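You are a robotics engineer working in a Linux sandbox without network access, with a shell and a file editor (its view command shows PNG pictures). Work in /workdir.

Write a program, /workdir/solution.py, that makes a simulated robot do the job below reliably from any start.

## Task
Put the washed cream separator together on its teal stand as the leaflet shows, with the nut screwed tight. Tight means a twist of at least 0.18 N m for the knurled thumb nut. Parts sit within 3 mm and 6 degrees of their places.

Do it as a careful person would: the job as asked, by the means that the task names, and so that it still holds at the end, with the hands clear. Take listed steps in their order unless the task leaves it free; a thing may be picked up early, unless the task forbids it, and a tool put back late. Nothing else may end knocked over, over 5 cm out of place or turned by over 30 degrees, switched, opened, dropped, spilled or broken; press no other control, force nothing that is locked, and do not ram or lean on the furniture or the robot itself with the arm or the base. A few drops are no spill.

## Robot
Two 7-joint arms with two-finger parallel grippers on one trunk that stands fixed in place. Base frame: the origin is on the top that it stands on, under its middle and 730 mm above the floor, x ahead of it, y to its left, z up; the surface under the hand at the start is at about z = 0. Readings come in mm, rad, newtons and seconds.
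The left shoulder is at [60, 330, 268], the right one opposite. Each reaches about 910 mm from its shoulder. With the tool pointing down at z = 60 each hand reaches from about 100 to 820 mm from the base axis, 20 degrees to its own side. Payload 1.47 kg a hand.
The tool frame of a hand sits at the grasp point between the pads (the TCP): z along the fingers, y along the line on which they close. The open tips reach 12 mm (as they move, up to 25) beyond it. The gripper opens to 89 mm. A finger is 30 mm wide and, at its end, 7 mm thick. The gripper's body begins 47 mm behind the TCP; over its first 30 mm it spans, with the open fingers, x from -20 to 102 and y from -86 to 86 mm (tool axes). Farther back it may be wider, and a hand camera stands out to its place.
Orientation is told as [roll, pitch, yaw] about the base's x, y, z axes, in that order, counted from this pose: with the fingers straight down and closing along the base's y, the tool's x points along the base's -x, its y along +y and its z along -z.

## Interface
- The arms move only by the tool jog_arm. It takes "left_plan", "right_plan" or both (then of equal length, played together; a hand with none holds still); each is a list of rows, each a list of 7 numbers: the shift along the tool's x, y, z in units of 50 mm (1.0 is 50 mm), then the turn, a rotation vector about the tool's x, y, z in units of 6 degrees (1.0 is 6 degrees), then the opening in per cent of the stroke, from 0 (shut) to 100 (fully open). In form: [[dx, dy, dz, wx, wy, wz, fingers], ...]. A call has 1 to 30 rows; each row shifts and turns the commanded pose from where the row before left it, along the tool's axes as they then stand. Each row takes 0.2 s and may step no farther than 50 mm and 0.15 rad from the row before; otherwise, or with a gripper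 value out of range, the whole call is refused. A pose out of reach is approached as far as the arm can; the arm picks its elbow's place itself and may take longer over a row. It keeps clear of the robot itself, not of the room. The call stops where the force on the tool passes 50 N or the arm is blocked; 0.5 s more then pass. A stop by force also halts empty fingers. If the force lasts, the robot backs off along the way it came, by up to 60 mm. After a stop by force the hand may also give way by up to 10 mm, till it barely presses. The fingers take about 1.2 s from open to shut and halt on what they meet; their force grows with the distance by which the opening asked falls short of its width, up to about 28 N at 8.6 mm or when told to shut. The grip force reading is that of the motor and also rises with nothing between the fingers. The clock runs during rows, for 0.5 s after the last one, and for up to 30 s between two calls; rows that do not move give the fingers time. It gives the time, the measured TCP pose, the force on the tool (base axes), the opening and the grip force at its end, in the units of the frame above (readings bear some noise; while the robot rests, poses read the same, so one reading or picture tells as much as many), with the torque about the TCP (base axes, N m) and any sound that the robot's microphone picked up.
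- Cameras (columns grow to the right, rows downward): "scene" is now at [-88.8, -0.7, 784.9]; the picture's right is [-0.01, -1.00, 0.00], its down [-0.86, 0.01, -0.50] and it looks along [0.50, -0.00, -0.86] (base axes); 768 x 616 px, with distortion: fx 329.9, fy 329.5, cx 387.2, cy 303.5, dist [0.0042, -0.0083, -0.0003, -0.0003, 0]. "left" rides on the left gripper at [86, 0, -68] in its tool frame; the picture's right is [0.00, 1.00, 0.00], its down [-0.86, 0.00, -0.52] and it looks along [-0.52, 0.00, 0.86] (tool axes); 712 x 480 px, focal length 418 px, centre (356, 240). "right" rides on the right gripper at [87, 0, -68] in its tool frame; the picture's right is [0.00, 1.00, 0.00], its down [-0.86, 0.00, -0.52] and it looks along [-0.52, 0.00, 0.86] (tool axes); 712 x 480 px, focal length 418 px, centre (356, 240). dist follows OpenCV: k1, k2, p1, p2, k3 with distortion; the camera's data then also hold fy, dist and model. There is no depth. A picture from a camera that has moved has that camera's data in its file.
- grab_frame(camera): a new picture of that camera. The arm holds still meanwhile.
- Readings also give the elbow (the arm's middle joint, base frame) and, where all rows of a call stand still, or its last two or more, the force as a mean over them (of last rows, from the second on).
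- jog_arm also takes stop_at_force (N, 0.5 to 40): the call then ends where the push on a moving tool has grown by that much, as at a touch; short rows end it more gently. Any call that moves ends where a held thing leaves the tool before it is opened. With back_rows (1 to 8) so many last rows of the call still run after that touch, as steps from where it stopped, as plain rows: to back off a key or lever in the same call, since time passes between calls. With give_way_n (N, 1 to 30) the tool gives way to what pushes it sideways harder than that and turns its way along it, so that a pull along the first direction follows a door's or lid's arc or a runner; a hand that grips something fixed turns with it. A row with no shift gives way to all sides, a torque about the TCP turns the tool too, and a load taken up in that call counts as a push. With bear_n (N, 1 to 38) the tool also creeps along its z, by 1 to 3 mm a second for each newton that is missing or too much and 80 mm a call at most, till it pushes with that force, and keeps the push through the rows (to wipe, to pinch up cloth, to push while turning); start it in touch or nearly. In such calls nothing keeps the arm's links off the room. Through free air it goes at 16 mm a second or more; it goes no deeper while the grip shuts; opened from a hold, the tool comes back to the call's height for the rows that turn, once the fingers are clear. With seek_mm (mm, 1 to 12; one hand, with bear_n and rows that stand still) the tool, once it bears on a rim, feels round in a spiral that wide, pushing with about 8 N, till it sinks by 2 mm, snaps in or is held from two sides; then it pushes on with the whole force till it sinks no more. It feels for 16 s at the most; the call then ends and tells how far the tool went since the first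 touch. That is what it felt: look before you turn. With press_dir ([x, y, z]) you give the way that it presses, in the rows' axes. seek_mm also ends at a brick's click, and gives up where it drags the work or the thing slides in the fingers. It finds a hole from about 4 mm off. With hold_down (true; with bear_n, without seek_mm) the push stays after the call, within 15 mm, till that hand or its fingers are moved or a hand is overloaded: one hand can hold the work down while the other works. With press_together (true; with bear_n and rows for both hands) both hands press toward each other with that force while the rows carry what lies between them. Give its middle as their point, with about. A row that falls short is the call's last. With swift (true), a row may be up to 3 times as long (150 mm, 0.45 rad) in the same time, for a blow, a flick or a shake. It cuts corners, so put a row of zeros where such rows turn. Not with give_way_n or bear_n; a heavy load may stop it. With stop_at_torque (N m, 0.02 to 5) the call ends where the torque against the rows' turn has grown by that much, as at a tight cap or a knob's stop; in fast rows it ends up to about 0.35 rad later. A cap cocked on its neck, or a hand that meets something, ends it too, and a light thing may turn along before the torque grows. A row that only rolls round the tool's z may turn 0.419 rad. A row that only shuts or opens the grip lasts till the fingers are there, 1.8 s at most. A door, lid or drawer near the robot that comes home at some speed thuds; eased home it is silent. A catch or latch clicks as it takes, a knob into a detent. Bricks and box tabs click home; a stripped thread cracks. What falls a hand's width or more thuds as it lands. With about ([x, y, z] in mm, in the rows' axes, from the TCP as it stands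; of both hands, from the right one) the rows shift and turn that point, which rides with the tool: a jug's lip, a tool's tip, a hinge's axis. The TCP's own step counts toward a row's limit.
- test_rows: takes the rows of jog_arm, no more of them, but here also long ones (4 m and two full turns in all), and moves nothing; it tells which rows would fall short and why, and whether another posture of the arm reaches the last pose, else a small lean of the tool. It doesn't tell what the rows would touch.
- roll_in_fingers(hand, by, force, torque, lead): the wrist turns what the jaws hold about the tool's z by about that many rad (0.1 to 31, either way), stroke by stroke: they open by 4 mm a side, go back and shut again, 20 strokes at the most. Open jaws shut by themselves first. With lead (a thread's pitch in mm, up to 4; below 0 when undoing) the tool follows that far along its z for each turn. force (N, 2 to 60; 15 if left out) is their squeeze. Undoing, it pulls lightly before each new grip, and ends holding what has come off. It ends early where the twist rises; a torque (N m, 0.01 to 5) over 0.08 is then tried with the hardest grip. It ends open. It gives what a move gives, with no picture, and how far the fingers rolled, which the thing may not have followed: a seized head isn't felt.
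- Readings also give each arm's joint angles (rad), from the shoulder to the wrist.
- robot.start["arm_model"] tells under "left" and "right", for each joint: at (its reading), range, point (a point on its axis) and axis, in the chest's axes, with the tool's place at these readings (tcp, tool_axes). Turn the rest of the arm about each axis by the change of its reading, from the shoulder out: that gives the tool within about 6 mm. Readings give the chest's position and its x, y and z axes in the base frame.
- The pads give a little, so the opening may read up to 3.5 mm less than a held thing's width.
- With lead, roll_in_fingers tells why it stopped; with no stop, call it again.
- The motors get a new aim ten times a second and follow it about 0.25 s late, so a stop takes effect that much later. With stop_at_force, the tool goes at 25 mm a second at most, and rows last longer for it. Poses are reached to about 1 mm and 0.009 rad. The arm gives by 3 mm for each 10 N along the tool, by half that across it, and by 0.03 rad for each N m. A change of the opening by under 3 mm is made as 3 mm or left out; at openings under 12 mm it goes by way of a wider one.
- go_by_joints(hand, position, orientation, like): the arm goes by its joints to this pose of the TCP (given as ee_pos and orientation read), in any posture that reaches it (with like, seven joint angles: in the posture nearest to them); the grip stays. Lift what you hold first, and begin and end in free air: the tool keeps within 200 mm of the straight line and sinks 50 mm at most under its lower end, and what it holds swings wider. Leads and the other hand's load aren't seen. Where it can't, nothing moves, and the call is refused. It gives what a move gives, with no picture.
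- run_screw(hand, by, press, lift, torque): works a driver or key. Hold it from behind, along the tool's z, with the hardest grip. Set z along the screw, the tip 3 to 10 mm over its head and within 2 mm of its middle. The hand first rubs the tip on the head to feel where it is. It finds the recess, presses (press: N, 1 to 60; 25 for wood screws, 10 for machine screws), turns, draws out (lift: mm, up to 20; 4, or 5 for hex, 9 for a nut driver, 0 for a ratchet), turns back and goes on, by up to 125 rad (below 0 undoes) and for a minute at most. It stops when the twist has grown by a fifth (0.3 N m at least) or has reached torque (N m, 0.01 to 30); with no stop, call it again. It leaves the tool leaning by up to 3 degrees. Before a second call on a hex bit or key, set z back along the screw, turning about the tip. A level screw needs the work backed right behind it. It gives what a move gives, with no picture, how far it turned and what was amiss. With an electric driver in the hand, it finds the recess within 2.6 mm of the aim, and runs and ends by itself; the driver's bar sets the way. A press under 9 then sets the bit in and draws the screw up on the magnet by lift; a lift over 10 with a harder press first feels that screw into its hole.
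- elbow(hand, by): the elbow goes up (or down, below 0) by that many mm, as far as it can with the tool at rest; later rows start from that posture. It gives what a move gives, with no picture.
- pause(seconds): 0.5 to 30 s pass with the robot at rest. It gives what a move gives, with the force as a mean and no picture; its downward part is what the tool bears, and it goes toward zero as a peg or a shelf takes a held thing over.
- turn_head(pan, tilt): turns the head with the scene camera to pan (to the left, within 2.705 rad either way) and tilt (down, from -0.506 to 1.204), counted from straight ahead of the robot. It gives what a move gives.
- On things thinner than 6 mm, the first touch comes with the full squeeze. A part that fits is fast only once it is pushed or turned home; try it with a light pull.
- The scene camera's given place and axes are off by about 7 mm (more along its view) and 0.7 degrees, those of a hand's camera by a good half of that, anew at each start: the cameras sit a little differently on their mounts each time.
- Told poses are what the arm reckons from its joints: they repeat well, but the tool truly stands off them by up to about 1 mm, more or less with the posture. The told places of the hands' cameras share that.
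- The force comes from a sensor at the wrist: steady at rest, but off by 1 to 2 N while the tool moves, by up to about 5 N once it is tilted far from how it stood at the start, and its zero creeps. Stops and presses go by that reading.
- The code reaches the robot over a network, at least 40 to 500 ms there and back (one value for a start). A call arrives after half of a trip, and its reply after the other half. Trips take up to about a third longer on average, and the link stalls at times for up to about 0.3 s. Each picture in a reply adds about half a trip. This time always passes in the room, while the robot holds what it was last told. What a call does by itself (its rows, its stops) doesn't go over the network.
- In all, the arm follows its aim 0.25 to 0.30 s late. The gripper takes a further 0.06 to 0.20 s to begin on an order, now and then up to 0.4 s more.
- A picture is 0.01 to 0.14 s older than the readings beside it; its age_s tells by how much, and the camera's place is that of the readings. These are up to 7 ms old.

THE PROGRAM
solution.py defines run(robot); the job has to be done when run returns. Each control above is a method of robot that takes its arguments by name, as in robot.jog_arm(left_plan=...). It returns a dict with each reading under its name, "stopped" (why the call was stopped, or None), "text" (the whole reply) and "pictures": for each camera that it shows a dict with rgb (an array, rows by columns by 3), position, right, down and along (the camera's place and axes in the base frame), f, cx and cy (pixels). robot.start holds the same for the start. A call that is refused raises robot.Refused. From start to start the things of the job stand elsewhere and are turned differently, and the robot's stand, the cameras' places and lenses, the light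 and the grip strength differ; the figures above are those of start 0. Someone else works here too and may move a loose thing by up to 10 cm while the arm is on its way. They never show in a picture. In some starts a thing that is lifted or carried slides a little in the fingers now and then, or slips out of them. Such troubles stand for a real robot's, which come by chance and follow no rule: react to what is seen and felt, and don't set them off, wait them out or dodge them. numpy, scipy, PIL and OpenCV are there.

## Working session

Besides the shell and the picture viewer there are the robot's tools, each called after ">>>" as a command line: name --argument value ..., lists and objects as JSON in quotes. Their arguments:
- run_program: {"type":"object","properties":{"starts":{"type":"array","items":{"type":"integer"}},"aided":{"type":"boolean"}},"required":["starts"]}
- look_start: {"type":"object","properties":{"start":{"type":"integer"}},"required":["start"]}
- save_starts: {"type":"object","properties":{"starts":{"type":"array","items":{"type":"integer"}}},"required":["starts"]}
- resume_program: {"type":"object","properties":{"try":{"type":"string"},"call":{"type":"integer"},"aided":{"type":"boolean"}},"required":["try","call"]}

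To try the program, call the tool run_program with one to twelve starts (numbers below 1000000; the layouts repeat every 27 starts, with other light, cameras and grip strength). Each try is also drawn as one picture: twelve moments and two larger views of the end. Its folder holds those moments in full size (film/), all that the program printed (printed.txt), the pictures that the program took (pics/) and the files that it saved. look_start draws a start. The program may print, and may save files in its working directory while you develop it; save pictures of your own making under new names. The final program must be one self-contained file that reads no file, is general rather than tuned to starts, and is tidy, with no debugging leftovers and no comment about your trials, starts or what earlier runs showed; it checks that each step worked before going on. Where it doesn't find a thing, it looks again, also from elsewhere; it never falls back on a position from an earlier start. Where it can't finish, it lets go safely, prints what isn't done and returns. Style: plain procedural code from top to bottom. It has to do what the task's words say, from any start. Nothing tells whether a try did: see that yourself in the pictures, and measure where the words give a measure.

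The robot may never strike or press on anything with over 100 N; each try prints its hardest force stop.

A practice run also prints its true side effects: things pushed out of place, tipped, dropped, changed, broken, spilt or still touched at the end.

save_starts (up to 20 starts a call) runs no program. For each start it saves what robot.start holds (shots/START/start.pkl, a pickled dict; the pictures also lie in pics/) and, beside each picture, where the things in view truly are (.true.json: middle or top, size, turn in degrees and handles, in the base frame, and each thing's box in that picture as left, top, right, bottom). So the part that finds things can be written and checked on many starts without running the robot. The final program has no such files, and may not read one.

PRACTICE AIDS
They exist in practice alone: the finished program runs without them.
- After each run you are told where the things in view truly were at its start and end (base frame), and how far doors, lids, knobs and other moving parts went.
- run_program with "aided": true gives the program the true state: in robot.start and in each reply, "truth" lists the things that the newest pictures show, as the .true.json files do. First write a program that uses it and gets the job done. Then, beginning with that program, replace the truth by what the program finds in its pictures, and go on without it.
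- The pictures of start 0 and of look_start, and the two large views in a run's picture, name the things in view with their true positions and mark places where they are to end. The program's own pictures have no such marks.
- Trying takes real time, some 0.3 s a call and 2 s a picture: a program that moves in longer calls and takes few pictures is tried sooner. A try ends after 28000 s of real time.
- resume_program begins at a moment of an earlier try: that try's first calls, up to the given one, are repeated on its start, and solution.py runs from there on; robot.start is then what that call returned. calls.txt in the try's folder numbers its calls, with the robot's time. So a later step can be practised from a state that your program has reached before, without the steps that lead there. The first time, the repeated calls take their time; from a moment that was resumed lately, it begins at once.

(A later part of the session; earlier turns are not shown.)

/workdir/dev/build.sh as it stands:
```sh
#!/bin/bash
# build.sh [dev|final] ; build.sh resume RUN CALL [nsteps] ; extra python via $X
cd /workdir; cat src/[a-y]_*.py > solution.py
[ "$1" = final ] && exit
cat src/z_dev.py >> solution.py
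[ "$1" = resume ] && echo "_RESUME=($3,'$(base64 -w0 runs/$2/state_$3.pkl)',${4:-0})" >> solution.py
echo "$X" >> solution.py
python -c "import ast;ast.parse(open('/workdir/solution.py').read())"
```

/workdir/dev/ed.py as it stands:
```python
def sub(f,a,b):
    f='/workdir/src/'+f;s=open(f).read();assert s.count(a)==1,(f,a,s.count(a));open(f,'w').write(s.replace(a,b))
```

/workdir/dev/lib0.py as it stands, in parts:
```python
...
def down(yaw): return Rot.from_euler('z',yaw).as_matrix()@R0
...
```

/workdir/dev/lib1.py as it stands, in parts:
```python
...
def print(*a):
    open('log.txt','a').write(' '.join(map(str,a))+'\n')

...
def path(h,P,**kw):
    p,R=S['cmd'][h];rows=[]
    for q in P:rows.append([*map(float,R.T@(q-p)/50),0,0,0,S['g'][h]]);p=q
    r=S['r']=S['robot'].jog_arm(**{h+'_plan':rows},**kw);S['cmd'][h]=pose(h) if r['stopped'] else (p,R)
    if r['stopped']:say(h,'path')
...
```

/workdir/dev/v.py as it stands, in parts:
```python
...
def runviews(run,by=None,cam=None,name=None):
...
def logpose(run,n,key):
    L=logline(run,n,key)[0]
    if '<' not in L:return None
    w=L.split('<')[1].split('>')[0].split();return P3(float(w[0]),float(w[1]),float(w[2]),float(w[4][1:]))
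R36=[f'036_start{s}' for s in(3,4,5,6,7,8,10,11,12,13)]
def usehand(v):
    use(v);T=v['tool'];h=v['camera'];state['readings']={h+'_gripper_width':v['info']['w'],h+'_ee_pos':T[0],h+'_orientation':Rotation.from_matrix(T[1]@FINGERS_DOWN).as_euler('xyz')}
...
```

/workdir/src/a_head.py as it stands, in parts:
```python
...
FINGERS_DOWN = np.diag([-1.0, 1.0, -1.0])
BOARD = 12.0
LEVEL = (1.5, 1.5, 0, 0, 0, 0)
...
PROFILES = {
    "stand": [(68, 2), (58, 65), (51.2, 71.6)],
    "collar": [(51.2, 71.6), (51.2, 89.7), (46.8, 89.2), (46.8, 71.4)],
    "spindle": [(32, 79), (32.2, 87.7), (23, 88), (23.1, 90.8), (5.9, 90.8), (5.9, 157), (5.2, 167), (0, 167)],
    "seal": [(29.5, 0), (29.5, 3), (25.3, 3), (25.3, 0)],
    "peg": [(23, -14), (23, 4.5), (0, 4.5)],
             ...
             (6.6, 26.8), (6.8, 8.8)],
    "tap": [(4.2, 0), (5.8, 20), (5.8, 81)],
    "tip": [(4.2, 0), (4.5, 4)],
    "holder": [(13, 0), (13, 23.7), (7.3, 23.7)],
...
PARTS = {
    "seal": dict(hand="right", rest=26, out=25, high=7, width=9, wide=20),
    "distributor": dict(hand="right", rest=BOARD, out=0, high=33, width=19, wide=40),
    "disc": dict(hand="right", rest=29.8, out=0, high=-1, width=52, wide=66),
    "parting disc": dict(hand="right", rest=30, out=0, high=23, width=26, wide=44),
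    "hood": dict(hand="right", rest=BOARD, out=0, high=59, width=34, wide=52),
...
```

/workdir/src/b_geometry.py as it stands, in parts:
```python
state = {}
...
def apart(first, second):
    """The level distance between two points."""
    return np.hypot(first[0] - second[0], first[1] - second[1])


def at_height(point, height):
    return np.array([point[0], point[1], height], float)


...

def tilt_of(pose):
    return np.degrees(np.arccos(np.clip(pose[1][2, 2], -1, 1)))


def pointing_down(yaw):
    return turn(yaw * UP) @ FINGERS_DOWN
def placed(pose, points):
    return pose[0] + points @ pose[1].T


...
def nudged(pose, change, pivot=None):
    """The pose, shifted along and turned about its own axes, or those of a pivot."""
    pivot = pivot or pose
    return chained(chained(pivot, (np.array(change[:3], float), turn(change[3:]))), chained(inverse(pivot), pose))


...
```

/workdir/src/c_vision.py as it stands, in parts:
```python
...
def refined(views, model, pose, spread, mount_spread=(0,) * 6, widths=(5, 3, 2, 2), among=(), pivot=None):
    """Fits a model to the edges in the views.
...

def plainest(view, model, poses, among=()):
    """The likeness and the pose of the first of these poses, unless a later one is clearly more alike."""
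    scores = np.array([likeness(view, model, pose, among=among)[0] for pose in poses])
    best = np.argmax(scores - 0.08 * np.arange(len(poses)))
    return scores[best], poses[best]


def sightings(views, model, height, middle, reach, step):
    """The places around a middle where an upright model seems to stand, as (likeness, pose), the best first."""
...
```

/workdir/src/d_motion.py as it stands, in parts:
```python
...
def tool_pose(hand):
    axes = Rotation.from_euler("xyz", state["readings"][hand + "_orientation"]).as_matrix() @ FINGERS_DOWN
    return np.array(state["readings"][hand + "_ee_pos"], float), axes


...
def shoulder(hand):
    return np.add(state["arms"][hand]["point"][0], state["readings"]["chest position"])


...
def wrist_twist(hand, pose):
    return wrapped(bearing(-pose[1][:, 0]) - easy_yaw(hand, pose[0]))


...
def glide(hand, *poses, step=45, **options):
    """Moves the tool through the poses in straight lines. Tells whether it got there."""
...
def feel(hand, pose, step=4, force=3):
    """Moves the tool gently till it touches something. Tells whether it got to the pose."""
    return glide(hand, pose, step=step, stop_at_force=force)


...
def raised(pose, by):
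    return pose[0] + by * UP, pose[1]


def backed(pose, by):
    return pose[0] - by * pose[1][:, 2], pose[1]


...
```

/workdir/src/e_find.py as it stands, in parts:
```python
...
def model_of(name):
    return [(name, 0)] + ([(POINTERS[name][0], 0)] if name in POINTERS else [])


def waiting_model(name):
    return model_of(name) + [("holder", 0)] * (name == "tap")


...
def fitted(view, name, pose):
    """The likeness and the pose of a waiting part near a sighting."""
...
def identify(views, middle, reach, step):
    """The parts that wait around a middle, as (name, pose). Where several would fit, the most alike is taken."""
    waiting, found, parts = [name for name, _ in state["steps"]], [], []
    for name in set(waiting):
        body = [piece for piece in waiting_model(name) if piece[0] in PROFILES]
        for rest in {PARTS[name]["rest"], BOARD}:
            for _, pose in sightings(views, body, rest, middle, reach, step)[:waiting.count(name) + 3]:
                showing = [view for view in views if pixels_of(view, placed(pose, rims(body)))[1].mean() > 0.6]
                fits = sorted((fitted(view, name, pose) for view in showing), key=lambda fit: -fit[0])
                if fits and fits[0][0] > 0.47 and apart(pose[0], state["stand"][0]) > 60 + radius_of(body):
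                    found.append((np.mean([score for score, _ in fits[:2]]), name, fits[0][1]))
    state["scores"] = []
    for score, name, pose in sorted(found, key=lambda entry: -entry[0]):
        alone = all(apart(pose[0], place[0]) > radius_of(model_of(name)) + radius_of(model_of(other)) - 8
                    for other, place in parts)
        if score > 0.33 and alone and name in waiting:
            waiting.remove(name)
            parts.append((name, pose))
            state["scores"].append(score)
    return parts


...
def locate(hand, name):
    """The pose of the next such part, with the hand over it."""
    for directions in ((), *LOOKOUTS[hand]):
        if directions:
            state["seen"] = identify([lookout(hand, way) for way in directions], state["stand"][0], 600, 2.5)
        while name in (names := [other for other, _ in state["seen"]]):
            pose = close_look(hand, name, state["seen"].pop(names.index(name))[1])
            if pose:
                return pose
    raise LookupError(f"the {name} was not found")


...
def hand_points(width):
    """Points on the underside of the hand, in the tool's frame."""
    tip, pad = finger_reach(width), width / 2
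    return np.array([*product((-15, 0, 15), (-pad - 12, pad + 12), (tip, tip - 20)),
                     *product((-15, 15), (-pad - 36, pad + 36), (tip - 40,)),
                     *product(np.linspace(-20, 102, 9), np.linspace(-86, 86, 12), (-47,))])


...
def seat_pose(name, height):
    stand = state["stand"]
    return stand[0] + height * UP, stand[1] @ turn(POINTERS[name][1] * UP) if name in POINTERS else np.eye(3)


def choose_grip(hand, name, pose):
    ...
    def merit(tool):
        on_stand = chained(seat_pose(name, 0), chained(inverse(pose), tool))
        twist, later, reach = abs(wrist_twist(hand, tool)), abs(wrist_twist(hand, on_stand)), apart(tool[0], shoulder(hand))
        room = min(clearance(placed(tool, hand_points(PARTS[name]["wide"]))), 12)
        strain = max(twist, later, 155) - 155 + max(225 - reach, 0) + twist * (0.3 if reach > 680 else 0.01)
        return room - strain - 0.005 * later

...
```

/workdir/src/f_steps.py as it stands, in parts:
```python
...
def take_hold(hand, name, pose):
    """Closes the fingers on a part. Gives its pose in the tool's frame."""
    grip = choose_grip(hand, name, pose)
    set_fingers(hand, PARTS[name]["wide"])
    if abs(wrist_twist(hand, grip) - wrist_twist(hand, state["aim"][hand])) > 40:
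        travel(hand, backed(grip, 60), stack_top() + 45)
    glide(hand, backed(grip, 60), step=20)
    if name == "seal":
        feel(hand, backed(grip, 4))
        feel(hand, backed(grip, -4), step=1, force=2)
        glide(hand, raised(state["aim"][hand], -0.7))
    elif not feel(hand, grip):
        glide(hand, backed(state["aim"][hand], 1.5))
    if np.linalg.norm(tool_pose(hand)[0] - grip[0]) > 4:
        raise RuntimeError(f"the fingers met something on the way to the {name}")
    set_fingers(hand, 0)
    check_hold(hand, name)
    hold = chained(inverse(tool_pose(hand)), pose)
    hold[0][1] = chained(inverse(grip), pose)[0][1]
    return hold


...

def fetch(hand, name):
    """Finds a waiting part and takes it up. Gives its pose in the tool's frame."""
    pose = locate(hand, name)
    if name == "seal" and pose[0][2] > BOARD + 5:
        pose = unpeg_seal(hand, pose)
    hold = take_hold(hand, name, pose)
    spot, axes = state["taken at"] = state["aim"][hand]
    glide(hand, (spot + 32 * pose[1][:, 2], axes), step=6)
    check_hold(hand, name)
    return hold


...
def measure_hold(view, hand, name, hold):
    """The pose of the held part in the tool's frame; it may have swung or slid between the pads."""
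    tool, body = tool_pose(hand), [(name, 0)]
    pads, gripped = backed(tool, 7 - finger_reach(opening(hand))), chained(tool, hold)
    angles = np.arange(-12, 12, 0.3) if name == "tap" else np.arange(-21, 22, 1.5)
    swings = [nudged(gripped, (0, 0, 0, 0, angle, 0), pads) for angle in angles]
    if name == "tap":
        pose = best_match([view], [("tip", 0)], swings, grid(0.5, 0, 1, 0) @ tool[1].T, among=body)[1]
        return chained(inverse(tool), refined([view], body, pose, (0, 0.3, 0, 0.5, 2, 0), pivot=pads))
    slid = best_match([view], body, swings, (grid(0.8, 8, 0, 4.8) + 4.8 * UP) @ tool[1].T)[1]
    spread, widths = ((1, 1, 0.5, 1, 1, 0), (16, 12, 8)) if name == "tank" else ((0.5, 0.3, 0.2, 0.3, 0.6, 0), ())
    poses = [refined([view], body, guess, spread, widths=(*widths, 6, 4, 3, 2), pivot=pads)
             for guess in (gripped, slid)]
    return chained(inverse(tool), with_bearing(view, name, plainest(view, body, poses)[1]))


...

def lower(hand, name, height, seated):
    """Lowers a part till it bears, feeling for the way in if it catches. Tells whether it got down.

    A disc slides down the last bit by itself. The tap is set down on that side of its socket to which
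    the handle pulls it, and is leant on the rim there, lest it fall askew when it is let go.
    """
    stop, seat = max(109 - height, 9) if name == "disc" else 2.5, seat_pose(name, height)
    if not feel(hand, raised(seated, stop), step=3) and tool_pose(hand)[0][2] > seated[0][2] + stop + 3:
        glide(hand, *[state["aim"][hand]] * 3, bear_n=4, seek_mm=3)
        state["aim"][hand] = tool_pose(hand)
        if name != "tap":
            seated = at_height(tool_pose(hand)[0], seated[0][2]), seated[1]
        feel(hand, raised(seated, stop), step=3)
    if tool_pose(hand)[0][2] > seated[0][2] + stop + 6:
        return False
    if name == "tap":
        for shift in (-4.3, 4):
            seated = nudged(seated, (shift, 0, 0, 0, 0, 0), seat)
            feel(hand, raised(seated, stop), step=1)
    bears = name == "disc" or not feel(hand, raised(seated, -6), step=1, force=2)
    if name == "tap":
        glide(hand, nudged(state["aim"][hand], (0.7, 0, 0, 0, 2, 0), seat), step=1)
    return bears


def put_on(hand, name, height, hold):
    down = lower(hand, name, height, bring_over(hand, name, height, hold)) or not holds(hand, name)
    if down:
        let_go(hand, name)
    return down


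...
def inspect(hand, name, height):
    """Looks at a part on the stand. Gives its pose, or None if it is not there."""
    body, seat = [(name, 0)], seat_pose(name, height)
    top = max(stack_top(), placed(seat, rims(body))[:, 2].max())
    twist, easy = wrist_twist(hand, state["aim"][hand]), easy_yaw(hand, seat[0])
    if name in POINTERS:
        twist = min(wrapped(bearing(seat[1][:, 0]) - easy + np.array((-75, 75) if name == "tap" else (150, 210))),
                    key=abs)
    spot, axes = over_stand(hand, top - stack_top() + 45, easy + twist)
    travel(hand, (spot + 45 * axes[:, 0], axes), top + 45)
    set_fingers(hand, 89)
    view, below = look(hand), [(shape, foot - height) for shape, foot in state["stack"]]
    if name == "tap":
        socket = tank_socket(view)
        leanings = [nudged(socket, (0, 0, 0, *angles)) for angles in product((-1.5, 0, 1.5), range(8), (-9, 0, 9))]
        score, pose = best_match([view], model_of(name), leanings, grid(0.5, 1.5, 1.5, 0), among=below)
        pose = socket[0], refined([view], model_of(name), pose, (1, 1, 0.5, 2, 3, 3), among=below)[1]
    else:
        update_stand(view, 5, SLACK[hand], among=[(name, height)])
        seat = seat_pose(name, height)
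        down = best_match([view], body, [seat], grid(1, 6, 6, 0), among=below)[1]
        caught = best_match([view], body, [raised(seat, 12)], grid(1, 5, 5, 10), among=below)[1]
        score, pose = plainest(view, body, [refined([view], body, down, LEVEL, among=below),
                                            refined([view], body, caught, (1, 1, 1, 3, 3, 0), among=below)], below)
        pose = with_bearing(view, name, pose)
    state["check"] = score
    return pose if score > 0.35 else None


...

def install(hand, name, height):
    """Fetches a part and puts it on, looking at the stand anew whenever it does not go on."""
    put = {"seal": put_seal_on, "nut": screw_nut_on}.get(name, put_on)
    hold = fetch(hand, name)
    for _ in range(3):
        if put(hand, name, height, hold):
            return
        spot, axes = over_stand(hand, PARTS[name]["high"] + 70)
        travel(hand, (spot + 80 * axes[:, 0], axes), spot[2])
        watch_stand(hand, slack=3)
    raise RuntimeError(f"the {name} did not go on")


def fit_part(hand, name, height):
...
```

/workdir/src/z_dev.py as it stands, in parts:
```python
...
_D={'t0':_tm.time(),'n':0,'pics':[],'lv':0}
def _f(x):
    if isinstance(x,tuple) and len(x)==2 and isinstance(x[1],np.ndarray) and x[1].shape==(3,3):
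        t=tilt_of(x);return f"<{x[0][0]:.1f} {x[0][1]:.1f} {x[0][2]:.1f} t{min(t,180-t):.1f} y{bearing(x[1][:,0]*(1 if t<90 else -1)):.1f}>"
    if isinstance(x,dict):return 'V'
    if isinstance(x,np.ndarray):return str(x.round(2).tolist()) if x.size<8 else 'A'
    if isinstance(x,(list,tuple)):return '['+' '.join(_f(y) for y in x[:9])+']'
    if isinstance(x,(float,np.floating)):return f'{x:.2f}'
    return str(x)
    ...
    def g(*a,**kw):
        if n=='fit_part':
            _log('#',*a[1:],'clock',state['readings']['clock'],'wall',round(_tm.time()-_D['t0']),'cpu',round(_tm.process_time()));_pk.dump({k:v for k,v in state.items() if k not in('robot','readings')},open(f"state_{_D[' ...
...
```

```bash
cd /workdir && cp -r src dev/src_bak2 && python - <<'EOF'
import sys;sys.path.insert(0,'dev')
from ed import sub
sub('a_head.py','''    "tap": [(4.2, 0), (5.8, 20), (5.8, 81)],
    "tip": [(4.2, 0), (4.5, 4)],''','''    "tap": [(5.4, 0), (5.8, 81)],
    "tip": [(5.3, 0), (5.5, 4)],''')
s=open('src/f_steps.py').read()
a=s.index('def lower(');b=s.index('def put_on(')
sub('f_steps.py',s[a:b],'''def lower(hand, name, height, seated):
    """Lowers a part till it bears, feeling for the way in if it catches. Tells whether it got down.

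    A disc slides down the last bit by itself. The tap is set down against that side of its socket to
    which the handle pulls it, lest it fall askew when it is let go.
    """
    stop = max(109 - height, 9) if name == "disc" else 2.5
    if not feel(hand, raised(seated, stop), step=3) and tool_pose(hand)[0][2] > seated[0][2] + stop + 3:
        glide(hand, *[state["aim"][hand]] * 3, bear_n=4, seek_mm=3)
        state["aim"][hand] = tool_pose(hand)
        if name != "tap":
            seated = at_height(tool_pose(hand)[0], seated[0][2]), seated[1]
        feel(hand, raised(seated, stop), step=3)
    if tool_pose(hand)[0][2] > seated[0][2] + stop + 6:
        return False
    if name == "tap":
        away, back, seated = [nudged(seated, (shift, 0, 0, 0, 0, 0), seat_pose(name, height))
                              for shift in (-3.4, 1.2, 3)]
        feel(hand, raised(away, stop), step=1)
        feel(hand, raised(back, stop), step=1)
    return name == "disc" or not feel(hand, raised(seated, -6), step=1, force=2)


''')
sub('f_steps.py','''        pose = socket[0], refined([view], model_of(name), pose, (1, 1, 0.5, 2, 3, 3), among=below)[1]
''','''        pose = refined([view], model_of(name), pose, (1, 1, 0.5, 2, 3, 3), among=below)
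        pose = placed(socket, np.array([1, 0, 17])) - 17 * pose[1][:, 2], pose[1]
''')
sub('c_vision.py','''def plainest(view, model, poses, among=()):
    """The likeness and the pose of the first of these poses, unless a later one is clearly more alike."""''','''def plainest(view, model, poses, margin, among=()):
    """The likeness and the pose of the first of these poses, unless a later one is more alike by the margin."""''')
sub('c_vision.py','scores - 0.08 * np','scores - margin * np')
sub('f_steps.py','plainest(view, body, poses)[1]','plainest(view, body, poses, 0.08)[1]')
sub('f_steps.py','''        score, pose = plainest(view, body, [refined([view], body, down, LEVEL, among=below),
                                            refined([view], body, caught, (1, 1, 1, 3, 3, 0), among=below)], below)
''','''        poses = [refined([view], body, down, LEVEL, among=below),
                 refined([view], body, caught, (1, 1, 1, 3, 3, 0), among=below)]
        score, pose = plainest(view, body, poses, 0.1 if hand == "left" else 0.25, below)
''')
sub('f_steps.py','''    if name == "seal":
        feel(hand, backed(grip, 4))
''','''    fingertips = placed(grip, hand_points(PARTS[name]["wide"]))[:, 2].min()
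    if fingertips < BOARD + 1:
        grip = raised(grip, BOARD - fingertips)
        feel(hand, backed(grip, 4))
''')
sub('b_geometry.py','''def tilt_of(pose):
    return np.degrees(np.arccos(np.clip(pose[1][2, 2], -1, 1)))


''','')
sub('z_dev.py','def _f(x):','def tilt_of(pose):return np.degrees(np.arccos(np.clip(pose[1][2, 2], -1, 1)))\ndef _f(x):')
sub('e_find.py','''        twist, later, reach = abs(wrist_twist(hand, tool)), abs(wrist_twist(hand, on_stand)), apart(tool[0], shoulder(hand))
''','''        twist, later = abs(wrist_twist(hand, tool)), abs(wrist_twist(hand, on_stand))
        reach = apart(tool[0], shoulder(hand))
''')
EOF
echo 'def tilt_of(pose):return np.degrees(np.arccos(np.clip(pose[1][2, 2], -1, 1)))' >> dev/v.py
python - <<'EOF'
import numpy as np
fr=lambda w:np.sqrt(55**2-(w/2-9)**2)-30
print([(w,round(fr(w),1)) for w in (9,20,30,48,52,56,60,66,72)])
EOF
grep "^#" runs/041_start24/log.txt | cut -d' ' -f2-4 | tr '\n' ';'; python - <<'EOF'
import cv2,glob
f=sorted(glob.glob('/workdir/runs/041_start24/pics/*scene.png'));print(f)
im=cv2.imread(f[-1]);cv2.imwrite('/workdir/dev/o.png',cv2.resize(im[120:470,130:680],None,fx=1.8,fy=1.8,interpolation=cv2.INTER_CUBIC))
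EOF
```

```text
[(9, np.float64(24.8)), (20, np.float64(25.0)), (30, np.float64(24.7)), (48, np.float64(22.9)), (52, np.float64(22.3)), (56, np.float64(21.6)), (60, np.float64(20.8)), (66, np.float64(19.5)), (72, np.float64(17.9))]
20 seal 88;64 distributor 91;85 disc 95.50;105 disc 98.50;125 disc 101.50;145 disc 104.50;165 disc 107.50;185 disc 110.50;205 disc 113.50;225 disc 116.50;245 parting disc;266 hood 91;287 nut 156;332 skim pan;359 cream pan;380 float chamber;401 float 175;422 tank 200;443 tap 209;533 END left;['/workdir/runs/041_start24/pics/000_scene.png', '/workdir/runs/041_start24/pics/008_scene.png']
```

View /workdir/dev/o.png

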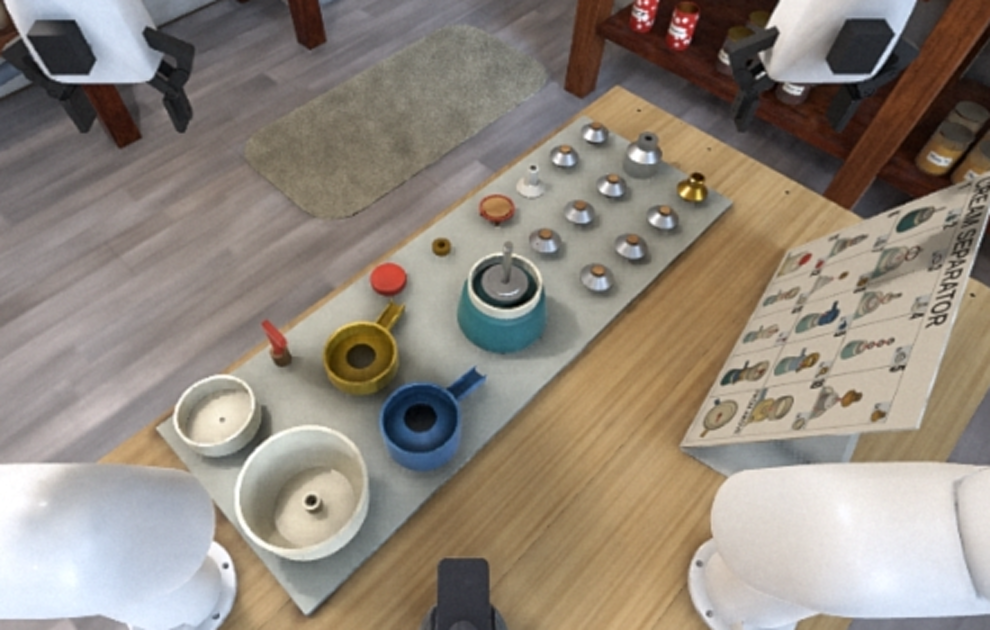

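```bash
cd /workdir && python - <<'EOF'
import sys;sys.path.insert(0,'dev')
from ed import sub
sub('f_steps.py','''    fingertips = placed(grip, hand_points(PARTS[name]["wide"]))[:, 2].min()
    if fingertips < BOARD + 1:
        grip = raised(grip, BOARD - fingertips)
        feel(hand, backed(grip, 4))
        feel(hand, backed(grip, -4), step=1, force=2)
        glide(hand, raised(state["aim"][hand], -0.7))
''','''    tips_open, tips_shut = [placed(grip, hand_points(PARTS[name][key]))[:, 2].min() - min(pose[0][2], BOARD)
                            for key in ("wide", "width")]
    if tips_shut < 1:
        grip = raised(grip, -tips_shut)
        feel(hand, raised(grip, 4))
        feel(hand, raised(grip, -6), step=1, force=2)
        glide(hand, raised(state["aim"][hand], tips_open - tips_shut - 0.5))
''')
sub('e_find.py','for rest in {PARTS[name]["rest"], BOARD}:','for rest in {PARTS[name]["rest"], BOARD, TABLE}:')
sub('e_find.py','''                    found.append((np.mean([score for score, _ in fits[:2]]), name, fits[0][1]))
''','''                    score = np.mean([score for score, _ in fits[:2]]) - 0.07 * (rest == TABLE)
                    found.append((score, name, fits[0][1]))
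''')
sub('a_head.py','BOARD = 12.0','TABLE, BOARD = 0.0, 12.0')
sub('e_find.py','''    """The pose of the next such part, with the hand over it."""''','''    """The pose of the next such part, with the hand over it. Gives None if it is nowhere to be seen."""''')
sub('e_find.py','''    raise LookupError(f"the {name} was not found")
''','''    return None
''')
sub('f_steps.py','''def fetch(hand, name):
    """Finds a waiting part and takes it up. Gives its pose in the tool's frame."""
    pose = locate(hand, name)
''','''def take_up(hand, name, pose):
    """Lifts a waiting part. Gives its pose in the tool's frame."""
''')
sub('f_steps.py','''def install(hand, name, height):
    """Fetches a part and puts it on, looking at the stand anew whenever it does not go on."""
    put = {"seal": put_seal_on, "nut": screw_nut_on}.get(name, put_on)
    hold = fetch(hand, name)
''','''def install(hand, name, height):
    """Fetches a part and puts it on, looking at the stand anew whenever it does not go on.

    A missing part may have slipped into its place; a disc there can't be told from the one below.
    """
    pose = locate(hand, name)
    if not pose:
        if name != "disc" and inspect(hand, name, height):
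            return
        raise LookupError(f"the {name} was not found")
    hold = take_up(hand, name, pose)
    put = {"seal": put_seal_on, "nut": screw_nut_on}.get(name, put_on)
''')
EOF
dev/build.sh final; python dev/names.py | grep -v "side\|'k'"
cat > dev/t.py <<'EOF'
exec(open('/workdir/dev/v.py').read())
import collections,multiprocessing as mp
def one(r):
  out=[]
  for v in runviews(os.path.basename(r),by=['close_look']):
    usehand(v);name=v['info']['name'];g=logpose(os.path.basename(r),v['info']['n'],'close_look')
    if not g:continue
    body=[p for p in waiting_model(name) if p[0] in PROFILES];sc=[]
    for rest in g[0][2],0:
        S=sightings([v],body,rest,g[0],0,1.2);sc.append(fitted(v,name,S[0][1])[0] if S else 0)
    out.append((name,sc[1]-sc[0]))
  return out
S=collections.defaultdict(list)
for o in mp.Pool(4).map(one,sorted(glob.glob('/workdir/runs/041*'))):
    for n,x in o:S[n].append(x)
print({k:(round(float(np.mean(a)),2),round(float(max(a)),2)) for k,a in S.items()})
EOF
OMP_NUM_THREADS=1 python dev/t.py
X='
_asm=assemble
def _drop(h,n,xy,z):
    p=locate(h,n);hold=take_up(h,n,p)
    T=chained((np.array([*xy,z]),p[1]),inverse(hold))
    travel(h,T,260);let_go(h,n);state["seen"]=[]
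def assemble():
    h="right"
    _drop(h,"disc",(560,-60),14);_drop(h,"hood",(480,-300),2);_drop(h,"nut",(400,-190),2);_drop(h,"parting disc",(570,-370),2)
    _asm()
' dev/build.sh resume 041_start24 225 4
```

```text
unused set()
long []
{'seal': (-0.48, -0.39), 'distributor': (-0.28, -0.25), 'disc': (-0.47, -0.39), 'parting disc': (-0.34, -0.29), 'hood': (-0.36, -0.3), 'nut': (-0.18, -0.07), 'skim pan': (-0.22, -0.19), 'cream pan': (-0.18, -0.15), 'float chamber': (-0.35, -0.31), 'float': (-0.2, -0.13), 'tank': (-0.34, -0.3), 'tap': (-0.01, 0.02)}
```

>>> resume_program --try "041_start24" --call 225 --aided true

```text
start 24: the program ran to its end; ended at 800 s after 209 calls; force stops 3, the hardest at 70 N; side effects: none; picture: runs/043_start24/film.png
truly, at the start (base frame, mm): separator stand middle [443.0, -59.0, 96.0], turned 135.0 degrees; rubber bowl seal middle [656.0, -59.0, 28.0], turned 135.0 degrees; milk distributor middle [718.0, -121.0, 35.0], turned 135.0 degrees; cone disc middle [780.0, -183.0, 36.0], turned 135.0 degrees; cone disc middle [843.0, -245.0, 36.0], turned 135.0 degrees; cone disc middle [581.0, -133.0, 36.0], turned 135.0 degrees; cone disc middle [644.0, -195.0, 36.0], turned 135.0 degrees; cone disc middle [706.0, -258.0, 36.0], turned 135.0 degrees; cone disc middle [507.0, -208.0, 36.0], turned 135.0 degrees; cone disc middle [570.0, -270.0, 36.0], turned 135.0 degrees; cone disc middle [632.0, -332.0, 36.0], turned 135.0 degrees; brass parting disc middle [695.0, -394.0, 44.0], turned 135.0 degrees; bowl hood middle [769.0, -320.0, 45.0], turned 135.0 degrees; skim milk pan middle [274.0, 32.0, 41.0], turned -45.0 degrees; cream pan middle [389.0, 129.0, 30.0], turned -25.0 degrees; float chamber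 middle [273.0, 322.0, 32.0], turned 135.0 degrees
truly, at the end (base frame, mm): separator stand middle [443.0, -59.0, 96.0], turned 135.0 degrees; rubber bowl seal middle [444.0, -59.0, 102.0], turned 176.0 degrees; milk distributor middle [444.0, -59.0, 126.0], turned 135.0 degrees; cone disc middle [444.0, -59.0, 132.0], turned 135.0 degrees; cone disc middle [444.0, -59.0, 115.0], turned 135.0 degrees; cone disc middle [445.0, -59.0, 120.0], turned 135.0 degrees; cone disc middle [443.0, -60.0, 126.0], turned 133.0 degrees; cone disc middle [444.0, -60.0, 123.0], turned 136.0 degrees; cone disc middle [444.0, -59.0, 129.0], turned 137.0 degrees; cone disc middle [562.0, -50.0, 19.0], turned 133.0 degrees; brass parting disc middle [566.0, -372.0, 22.0], turned 137.0 degrees; bowl hood middle [479.0, -305.0, 39.0], turned 143.0 degrees; skim milk pan middle [274.0, 32.0, 41.0], turned -45.0 degrees; cream pan middle [389.0, 129.0, 30.0], turned -25.0 degrees; float chamber middle [273.0, 322.0, 32.0], turned 135.0 degrees; milk float middle [510.0, 114.0, 20.0], turned 135.0 degrees
Trying again: the disc is not in the fingers.
Trying again: the disc is not in the fingers.
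Trying again: the disc is not in the fingers.
Trying again: the disc is not in the fingers.
Trying again: the disc is not in the fingers.
Trying again: the disc is not in the fingers.
Trying again: the disc is not in the fingers.
the disc could not be made to sit right
```

```bash
cd /workdir && d=$(ls -d runs/* | tail -1); echo $d; awk '/^# /{f=1} f' $d/log.txt | sed 's/ stand .*//; s/stopped in row.*TOUCH//' | grep -E "^[#*t!v]| 2[0-9]\.[0-9]+ F" | uniq -f2 | cut -c1-140 | head -60
```

```text
runs/043_start24
# 301 disc 116.50 clock 530.10 wall 643 cpu 39
v 309 identify disc:0.95@558,-63,12
v 312 identify disc:0.73@558,-60,12
* 312 close_look <558.0 -60.2 12.0 t0.0 y0.0>
t 316 jog_ <558.4 -60.4 31.9 t0.2 y-160.2> w 65.90 0.00 F [0.2, -0.6, -0.6] 
m 318 jog_ <561.7 -58.3 46.8 t0.7 y-159.8> w 31.90 22.30 F [-4.3, -3.0, 16.7]
! 320 put_back
v 328 identify disc:0.95@558,-62,12
v 331 identify disc:0.72@558,-59,12
* 331 close_look <558.3 -59.2 12.0 t0.0 y0.0>
t 335 jog_ <558.6 -59.0 31.8 t0.1 y-150.0> w 65.90 0.70 F [0.0, -0.7, -0.6] 
! 339 put_back
v 347 identify disc:0.95@559,-60,12
v 350 identify disc:0.73@559,-58,12
* 350 close_look <559.0 -57.8 12.0 t0.0 y0.0>
t 354 jog_ <559.3 -57.4 31.9 t0.1 y-150.0> w 65.90 0.10 F [0.6, -0.1, -0.6] 
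m 356 jog_ <563.7 -53.7 49.8 t0.8 y-150.0> w 25.60 22.80 F [-2.1, -0.3, 20.3]
! 358 put_back
v 366 identify disc:0.94@558,-59,12
v 369 identify disc:0.79@559,-56,12
* 369 close_look <558.9 -56.2 12.0 t0.0 y0.0>
t 373 jog_ <559.7 -55.8 32.0 t0.2 y-150.0> w 65.90 0.00 F [0.4, -0.2, -0.7] 
! 377 put_back
v 385 identify disc:0.95@559,-57,12
v 388 identify disc:0.83@559,-54,12
* 388 close_look <559.2 -54.3 12.0 t0.0 y0.0>
t 392 jog_ <558.9 -54.6 32.1 t0.2 y-149.8> w 65.50 0.40 F [0.2, -0.1, -0.4] 
m 394 jog_ <563.7 -50.7 49.3 t0.7 y-149.9> w 26.40 25.30 F [-5.1, -2.1, 22.0]
! 396 put_back
v 404 identify disc:0.93@561,-55,12
v 407 identify disc:0.77@560,-53,12
* 407 close_look <559.7 -53.0 12.0 t0.0 y0.0>
t 411 jog_ <560.4 -53.4 32.0 t0.0 y-150.2> w 65.50 0.50 F [0.4, 0.2, -0.4] 
m 413 jog_ <564.7 -48.7 50.2 t0.7 y-149.9> w 0.00 20.70 F [-3.7, 0.4, 21.2]
! 415 put_back
v 423 identify disc:0.93@561,-53,12
v 426 identify disc:0.78@560,-51,12
* 426 close_look <560.4 -51.2 12.0 t0.0 y0.0>
t 430 jog_ <561.2 -50.9 31.9 t0.2 y-150.1> w 65.90 0.50 F [-0.4, 0.3, -0.2] 
! 434 put_back
# 434 END left 4 clock 799.50 wall 1113 cpu 124
```

```bash
cd /workdir
X='
_asm=assemble
def assemble():
    h="right";p=locate(h,"disc")
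    for press,w in((1,50),(2.2,50),(3.5,50),(2.2,47),(3.5,47)):
        g=choose_grip(h,"disc",p);set_fingers(h,58);glide(h,raised(g,30))
        feel(h,raised(g,12));feel(h,g,step=1,force=2)
        glide(h,raised(state["aim"][h],1.1-press));set_fingers(h,w)
        glide(h,raised(state["aim"][h],12),step=2);_log("x",press,w,opening(h),state["readings"][h+"_grasp_force"]);look(h)
        glide(h,raised(state["aim"][h],-7));set_fingers(h,66)
        p=close_look(h,"disc",p)
    state["steps"]=state["steps"][1:]
    for n in("nut","hood","parting disc"):
        try:
            p=locate(h,n);_log("x",n,p)
            if p:take_up(h,n,p);_log("x","got");put_back(h,n)
        except RuntimeError as e:_log("x",str(e));put_back(h,n)
' dev/build.sh resume 043_start24 301 4
```

```text
(no output)
```

>>> resume_program --try "043_start24" --call 301 --aided true

```text
start 24: the program ran to its end; ended at 789 s after 153 calls; force stops 3, the hardest at 70 N; side effects: none; picture: runs/044_start24/film.png
truly, at the start (base frame, mm): separator stand middle [443.0, -59.0, 96.0], turned 135.0 degrees; rubber bowl seal middle [656.0, -59.0, 28.0], turned 135.0 degrees; milk distributor middle [718.0, -121.0, 35.0], turned 135.0 degrees; cone disc middle [780.0, -183.0, 36.0], turned 135.0 degrees; cone disc middle [843.0, -245.0, 36.0], turned 135.0 degrees; cone disc middle [581.0, -133.0, 36.0], turned 135.0 degrees; cone disc middle [644.0, -195.0, 36.0], turned 135.0 degrees; cone disc middle [706.0, -258.0, 36.0], turned 135.0 degrees; cone disc middle [507.0, -208.0, 36.0], turned 135.0 degrees; cone disc middle [570.0, -270.0, 36.0], turned 135.0 degrees; cone disc middle [632.0, -332.0, 36.0], turned 135.0 degrees; brass parting disc middle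 [695.0, -394.0, 44.0], turned 135.0 degrees; bowl hood middle [769.0, -320.0, 45.0], turned 135.0 degrees; skim milk pan middle [274.0, 32.0, 41.0], turned -45.0 degrees; cream pan middle [389.0, 129.0, 30.0], turned -25.0 degrees; float chamber middle [273.0, 322.0, 32.0], turned 135.0 degrees
truly, at the end (base frame, mm): separator stand middle [443.0, -59.0, 96.0], turned 135.0 degrees; rubber bowl seal middle [443.0, -59.0, 102.0], turned 176.0 degrees; milk distributor middle [444.0, -59.0, 126.0], turned 135.0 degrees; cone disc middle [444.0, -59.0, 117.0], turned 137.0 degrees; cone disc middle [444.0, -59.0, 132.0], turned 135.0 degrees; cone disc middle [444.0, -59.0, 115.0], turned 135.0 degrees; cone disc middle [445.0, -59.0, 120.0], turned 135.0 degrees; cone disc middle [443.0, -60.0, 126.0], turned 133.0 degrees; cone disc middle [444.0, -60.0, 123.0], turned 136.0 degrees; cone disc middle [444.0, -59.0, 129.0], turned 137.0 degrees; cone disc middle [558.0, -59.0, 19.0], turned 132.0 degrees; brass parting disc middle [566.0, -372.0, 22.0], turned 137.0 degrees; bowl hood middle [479.0, -305.0, 39.0], turned 143.0 degrees; skim milk pan middle [274.0, 32.0, 41.0], turned -45.0 degrees; cream pan middle [389.0, 129.0, 30.0], turned -25.0 degrees; float chamber middle [273.0, 322.0, 32.0], turned 135.0 degrees
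```

```bash
cd /workdir && d=$(ls -d runs/* | tail -1); echo $d; sed 's/ stand .*//; s/stopped in row.*TOUCH//' $d/log.txt | grep -E -B2 -A1 "^x [0-9]+ [0-9]" | grep -v "^--" | cut -c1-110;  sed 's/ stand .*//' $d/log.txt | grep -E "^x [0-9]+ [a-z]|^v" | tail -12 | cut -c1-200
```

```text
runs/044_start24
! 318 jog_ <558.8 -59.6 34.8 t0.2 y-160.1> w 51.70 0.40 F [0.3, -0.6, -0.6] stopped in row 1 (right hand): the
m 319 jog_ <558.9 -59.4 46.9 t0.3 y-160.0> w 51.10 0.20 F [0.0, -0.5, -1.4]
x 319 1 50 51.10 0.20
= 320 disc [559, -59, 19] z[12, 26] t0 y132
m 333 jog_ <559.5 -59.2 34.9 t0.2 y-150.1> w 50.40 0.60 F [1.2, 0.0, 1.9]
m 334 jog_ <559.0 -58.7 44.0 t0.0 y-150.2> w 50.40 0.10 F [0.0, -0.4, -1.3]
x 334 2.20 50 50.40 0.10
= 335 disc [558, -59, 19] z[12, 26] t0 y132
m 348 jog_ <559.5 -57.4 34.9 t0.2 y-150.1> w 50.40 1.30 F [0.2, 0.7, 4.1]
m 349 jog_ <558.4 -58.8 43.5 t0.0 y-150.2> w 49.60 0.00 F [0.1, -0.4, -1.3]
x 349 3.50 50 49.60 0.00
= 350 disc [558, -59, 19] z[12, 26] t0 y133
m 363 jog_ <559.0 -58.3 37.0 t0.2 y-159.9> w 48.50 12.30 F [-2.3, -0.1, 7.8]
! 364 jog_ <557.7 -60.0 37.3 t0.2 y-160.0> w 49.60 0.10 F [0.3, -0.7, -1.3] stopped in row 4 (right hand): the
x 364 2.20 47 49.60 0.10
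= 365 disc [558, -59, 19] z[12, 26] t0 y132
m 378 jog_ <559.8 -58.2 35.4 t0.2 y-160.0> w 50.70 6.10 F [-0.7, 0.5, 5.2]
! 379 jog_ <558.3 -59.7 39.6 t0.2 y-160.0> w 46.70 0.00 F [0.1, -0.2, -1.4] stopped in row 6 (right hand): the
x 379 3.50 47 46.70 0.00
= 380 disc [558, -59, 19] z[12, 26] t0 y132
v 394 identify
v 404 identify
v 410 identify
x 410 nut None
v 416 identify
v 426 identify
v 432 identify
x 432 hood None
v 438 identify
v 448 identify
v 454 identify
x 454 parting disc None
```

```bash
cd /workdir; ls; ls src dev; wc -l src/*; cat dev/build.sh; cat src/z_dev.py
```

```text
dev
pics
runs
shots
solution.py
src
start0
dev:
a.png
arm.py
b.png
build.sh
c.png
cal005.pkl
e.py
ed.py
geo.py
insp.py
last.sh
layouts.py
leaf.pkl
leaf.py
lib0.py
lib1.py
lp.py
m0.png
m1.png
m2.png
measure.py
mont.py
names.py
o.png
src_bak1
src_bak2
sum.py
t.py
t1.py
tapstat.py
tri.py
v.py

src:
a_head.py
b_geometry.py
c_vision.py
d_motion.py
e_find.py
f_steps.py
z_dev.py
   86 src/a_head.py
   67 src/b_geometry.py
  255 src/c_vision.py
  109 src/d_motion.py
  234 src/e_find.py
  324 src/f_steps.py
   63 src/z_dev.py
 1138 total
#!/bin/bash
# build.sh [dev|final] ; build.sh resume RUN CALL [nsteps] ; extra python via $X
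cd /workdir; cat src/[a-y]_*.py > solution.py
[ "$1" = final ] && exit
cat src/z_dev.py >> solution.py
[ "$1" = resume ] && echo "_RESUME=($3,'$(base64 -w0 runs/$2/state_$3.pkl)',${4:-0})" >> solution.py
echo "$X" >> solution.py
python -c "import ast;ast.parse(open('/workdir/solution.py').read())"


# ================= DEV ONLY
import pickle as _pk, time as _tm, traceback as _tb, base64 as _b64
_NAMES={'seal':'seal','distributor':'distrib','disc':'cone disc','parting disc':'parting','hood':'hood','nut':'nut','skim pan':'skim','cream pan':'cream pan','float chamber':'chamber','float':'milk float','tank':'milk tank','tap':'stopper'}
_D={'t0':_tm.time(),'n':0,'pics':[],'lv':0}
def tilt_of(pose):return np.degrees(np.arccos(np.clip(pose[1][2, 2], -1, 1)))
def _f(x):
    if isinstance(x,tuple) and len(x)==2 and isinstance(x[1],np.ndarray) and x[1].shape==(3,3):
        t=tilt_of(x);return f"<{x[0][0]:.1f} {x[0][1]:.1f} {x[0][2]:.1f} t{min(t,180-t):.1f} y{bearing(x[1][:,0]*(1 if t<90 else -1)):.1f}>"
    if isinstance(x,dict):return 'V'
    if isinstance(x,np.ndarray):return str(x.round(2).tolist()) if x.size<8 else 'A'
    if isinstance(x,(list,tuple)):return '['+' '.join(_f(y) for y in x[:9])+']'
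    if isinstance(x,(float,np.floating)):return f'{x:.2f}'
    return str(x)
def _log(k,*a):open('log.txt','a').write(f"{k} {_D['n']} "+' '.join(_f(x) for x in a)+'\n')
_command=command
def command(name,**kw):
    _D['n']+=1
    try:r=_command(name,**kw)
    except state['robot'].Refused as e:_log('!','REFUSED',name,str(e)[:150],kw.get('position'));raise
    ex=[l[:260] for l in r['text'].split('\n') if l and not l.startswith(('left_','right_','chest','head','clock','left joints','right joints','stops so'))]
    ex=[e.replace('the force on the tool changed by as much as was asked','TOUCH').split('; the commanded')[0] for e in ex]
    h=kw.get('hand') or kw.get('camera') or ('left' if 'left_plan' in kw else 'right')
    if name=='grab_frame':
        T=r.get('truth',[]);nm=state['steps'][0][0] if state['steps'] else 'tap'
        _D['pics'].append(dict(n=_D['n'],cam=h,w=opening(h) if h!='scene' else 0,tool=tool_pose(h) if h!='scene' else None,truth=T,stack=list(state['stack']),name=nm,stand=state.get('stand'),mount={k:v.copy() for k,v in state['mount'].items()},by=[f.name for f in _tb.extract_stack() if f.name!='g'][-3]))
        _pk.dump(_D['pics'],open('pics.pkl','wb'))
        if h!='scene' and T:
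            t=sorted([t for t in T if _NAMES[nm] in t['name']],key=lambda t:np.linalg.norm(tool_pose(h)[0]-t['centre']))[:1]+[t for t in T if 'stand' in t['name']]
            _log('=',*[f"{x['name'].split()[-1]} {[int(c) for c in x['centre']]} z{[int(c) for c in x['foot_top_z']]} t{x.get('tilt')} y{x['yaw']:.0f}" for x in t])
    elif name!='turn_head':
        odd=[e for e in ex if 'TOUCH' not in e and name!='roll_in_fingers']
        _log('!' if odd else 't' if ex else 'm',name[:4],tool_pose(h),'w',opening(h),r[h+'_grasp_force'],'F',np.array(r[h+'_ft_force']),*[k for k in kw if k in('bear_n','seek_mm')],*ex)
    return r
def _wrap(n,k,show):
    fn=globals().get(n)
    if fn is None:return
    def g(*a,**kw):
        if n=='fit_part':
            _log('#',*a[1:],'clock',state['readings']['clock'],'wall',round(_tm.time()-_D['t0']),'cpu',round(_tm.process_time()));_pk.dump({k:v for k,v in state.items() if k not in('robot','readings')},open(f"state_{_D['n']}.pkl",'wb'))
        r=fn(*a,**kw);_log(k,n,*show(a,r));return r
    globals()[n]=g
_wrap('calibrate','*',lambda a,r:(state['mount'][a[0]],state['stand']))
for _n in('read_switch','spot_stand'):_wrap(_n,'*',lambda a,r:(state['stand'],))
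_wrap('update_stand','s',lambda a,r:(r,state['stand'],likeness(a[0],state['stack'],state['stand'])[0]))
_wrap('identify','v',lambda a,r:[f'{n[:5]}:{s:.2f}@{p[0][0]:.0f},{p[0][1]:.0f},{p[0][2]:.0f}' for (n,p),s in zip(r,state['scores'])])
for _n in('close_look','take_hold','unpeg_seal','bring_over'):_wrap(_n,'*',lambda a,r:(r,))
_wrap('measure_hold','*',lambda a,r:(r,r and likeness(a[0],model_of(a[2]),chained(tool_pose(a[1]),r))[0]))
_wrap('inspect','*',lambda a,r:(r and chained(inverse(seat_pose(*a[1:])),r),state.get('check')))
for _n in('reseat','put_back'):_wrap(_n,'!',lambda a,r:())
_wrap('fit_part','d',lambda a,r:())
_run=run
def run(robot):
    if 'arm_model' in robot.start and not _RESUME:_run(robot)
    else:
        state.update(_pk.loads(_b64.b64decode(_RESUME[1])));state.update(robot=robot,readings=dict(robot.start));_D['n']=_RESUME[0]
        state['aim']={h:tool_pose(h) for h in('left','right')}
        if _RESUME[2]:state['steps']=state['steps'][:_RESUME[2]]
        try:assemble()
        except LookupError as e:print(e)
    _log('#','END','left',len(state['steps']),'clock',state['readings']['clock'],'wall',round(_tm.time()-_D['t0']),'cpu',round(_tm.process_time()))
_RESUME=None
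```

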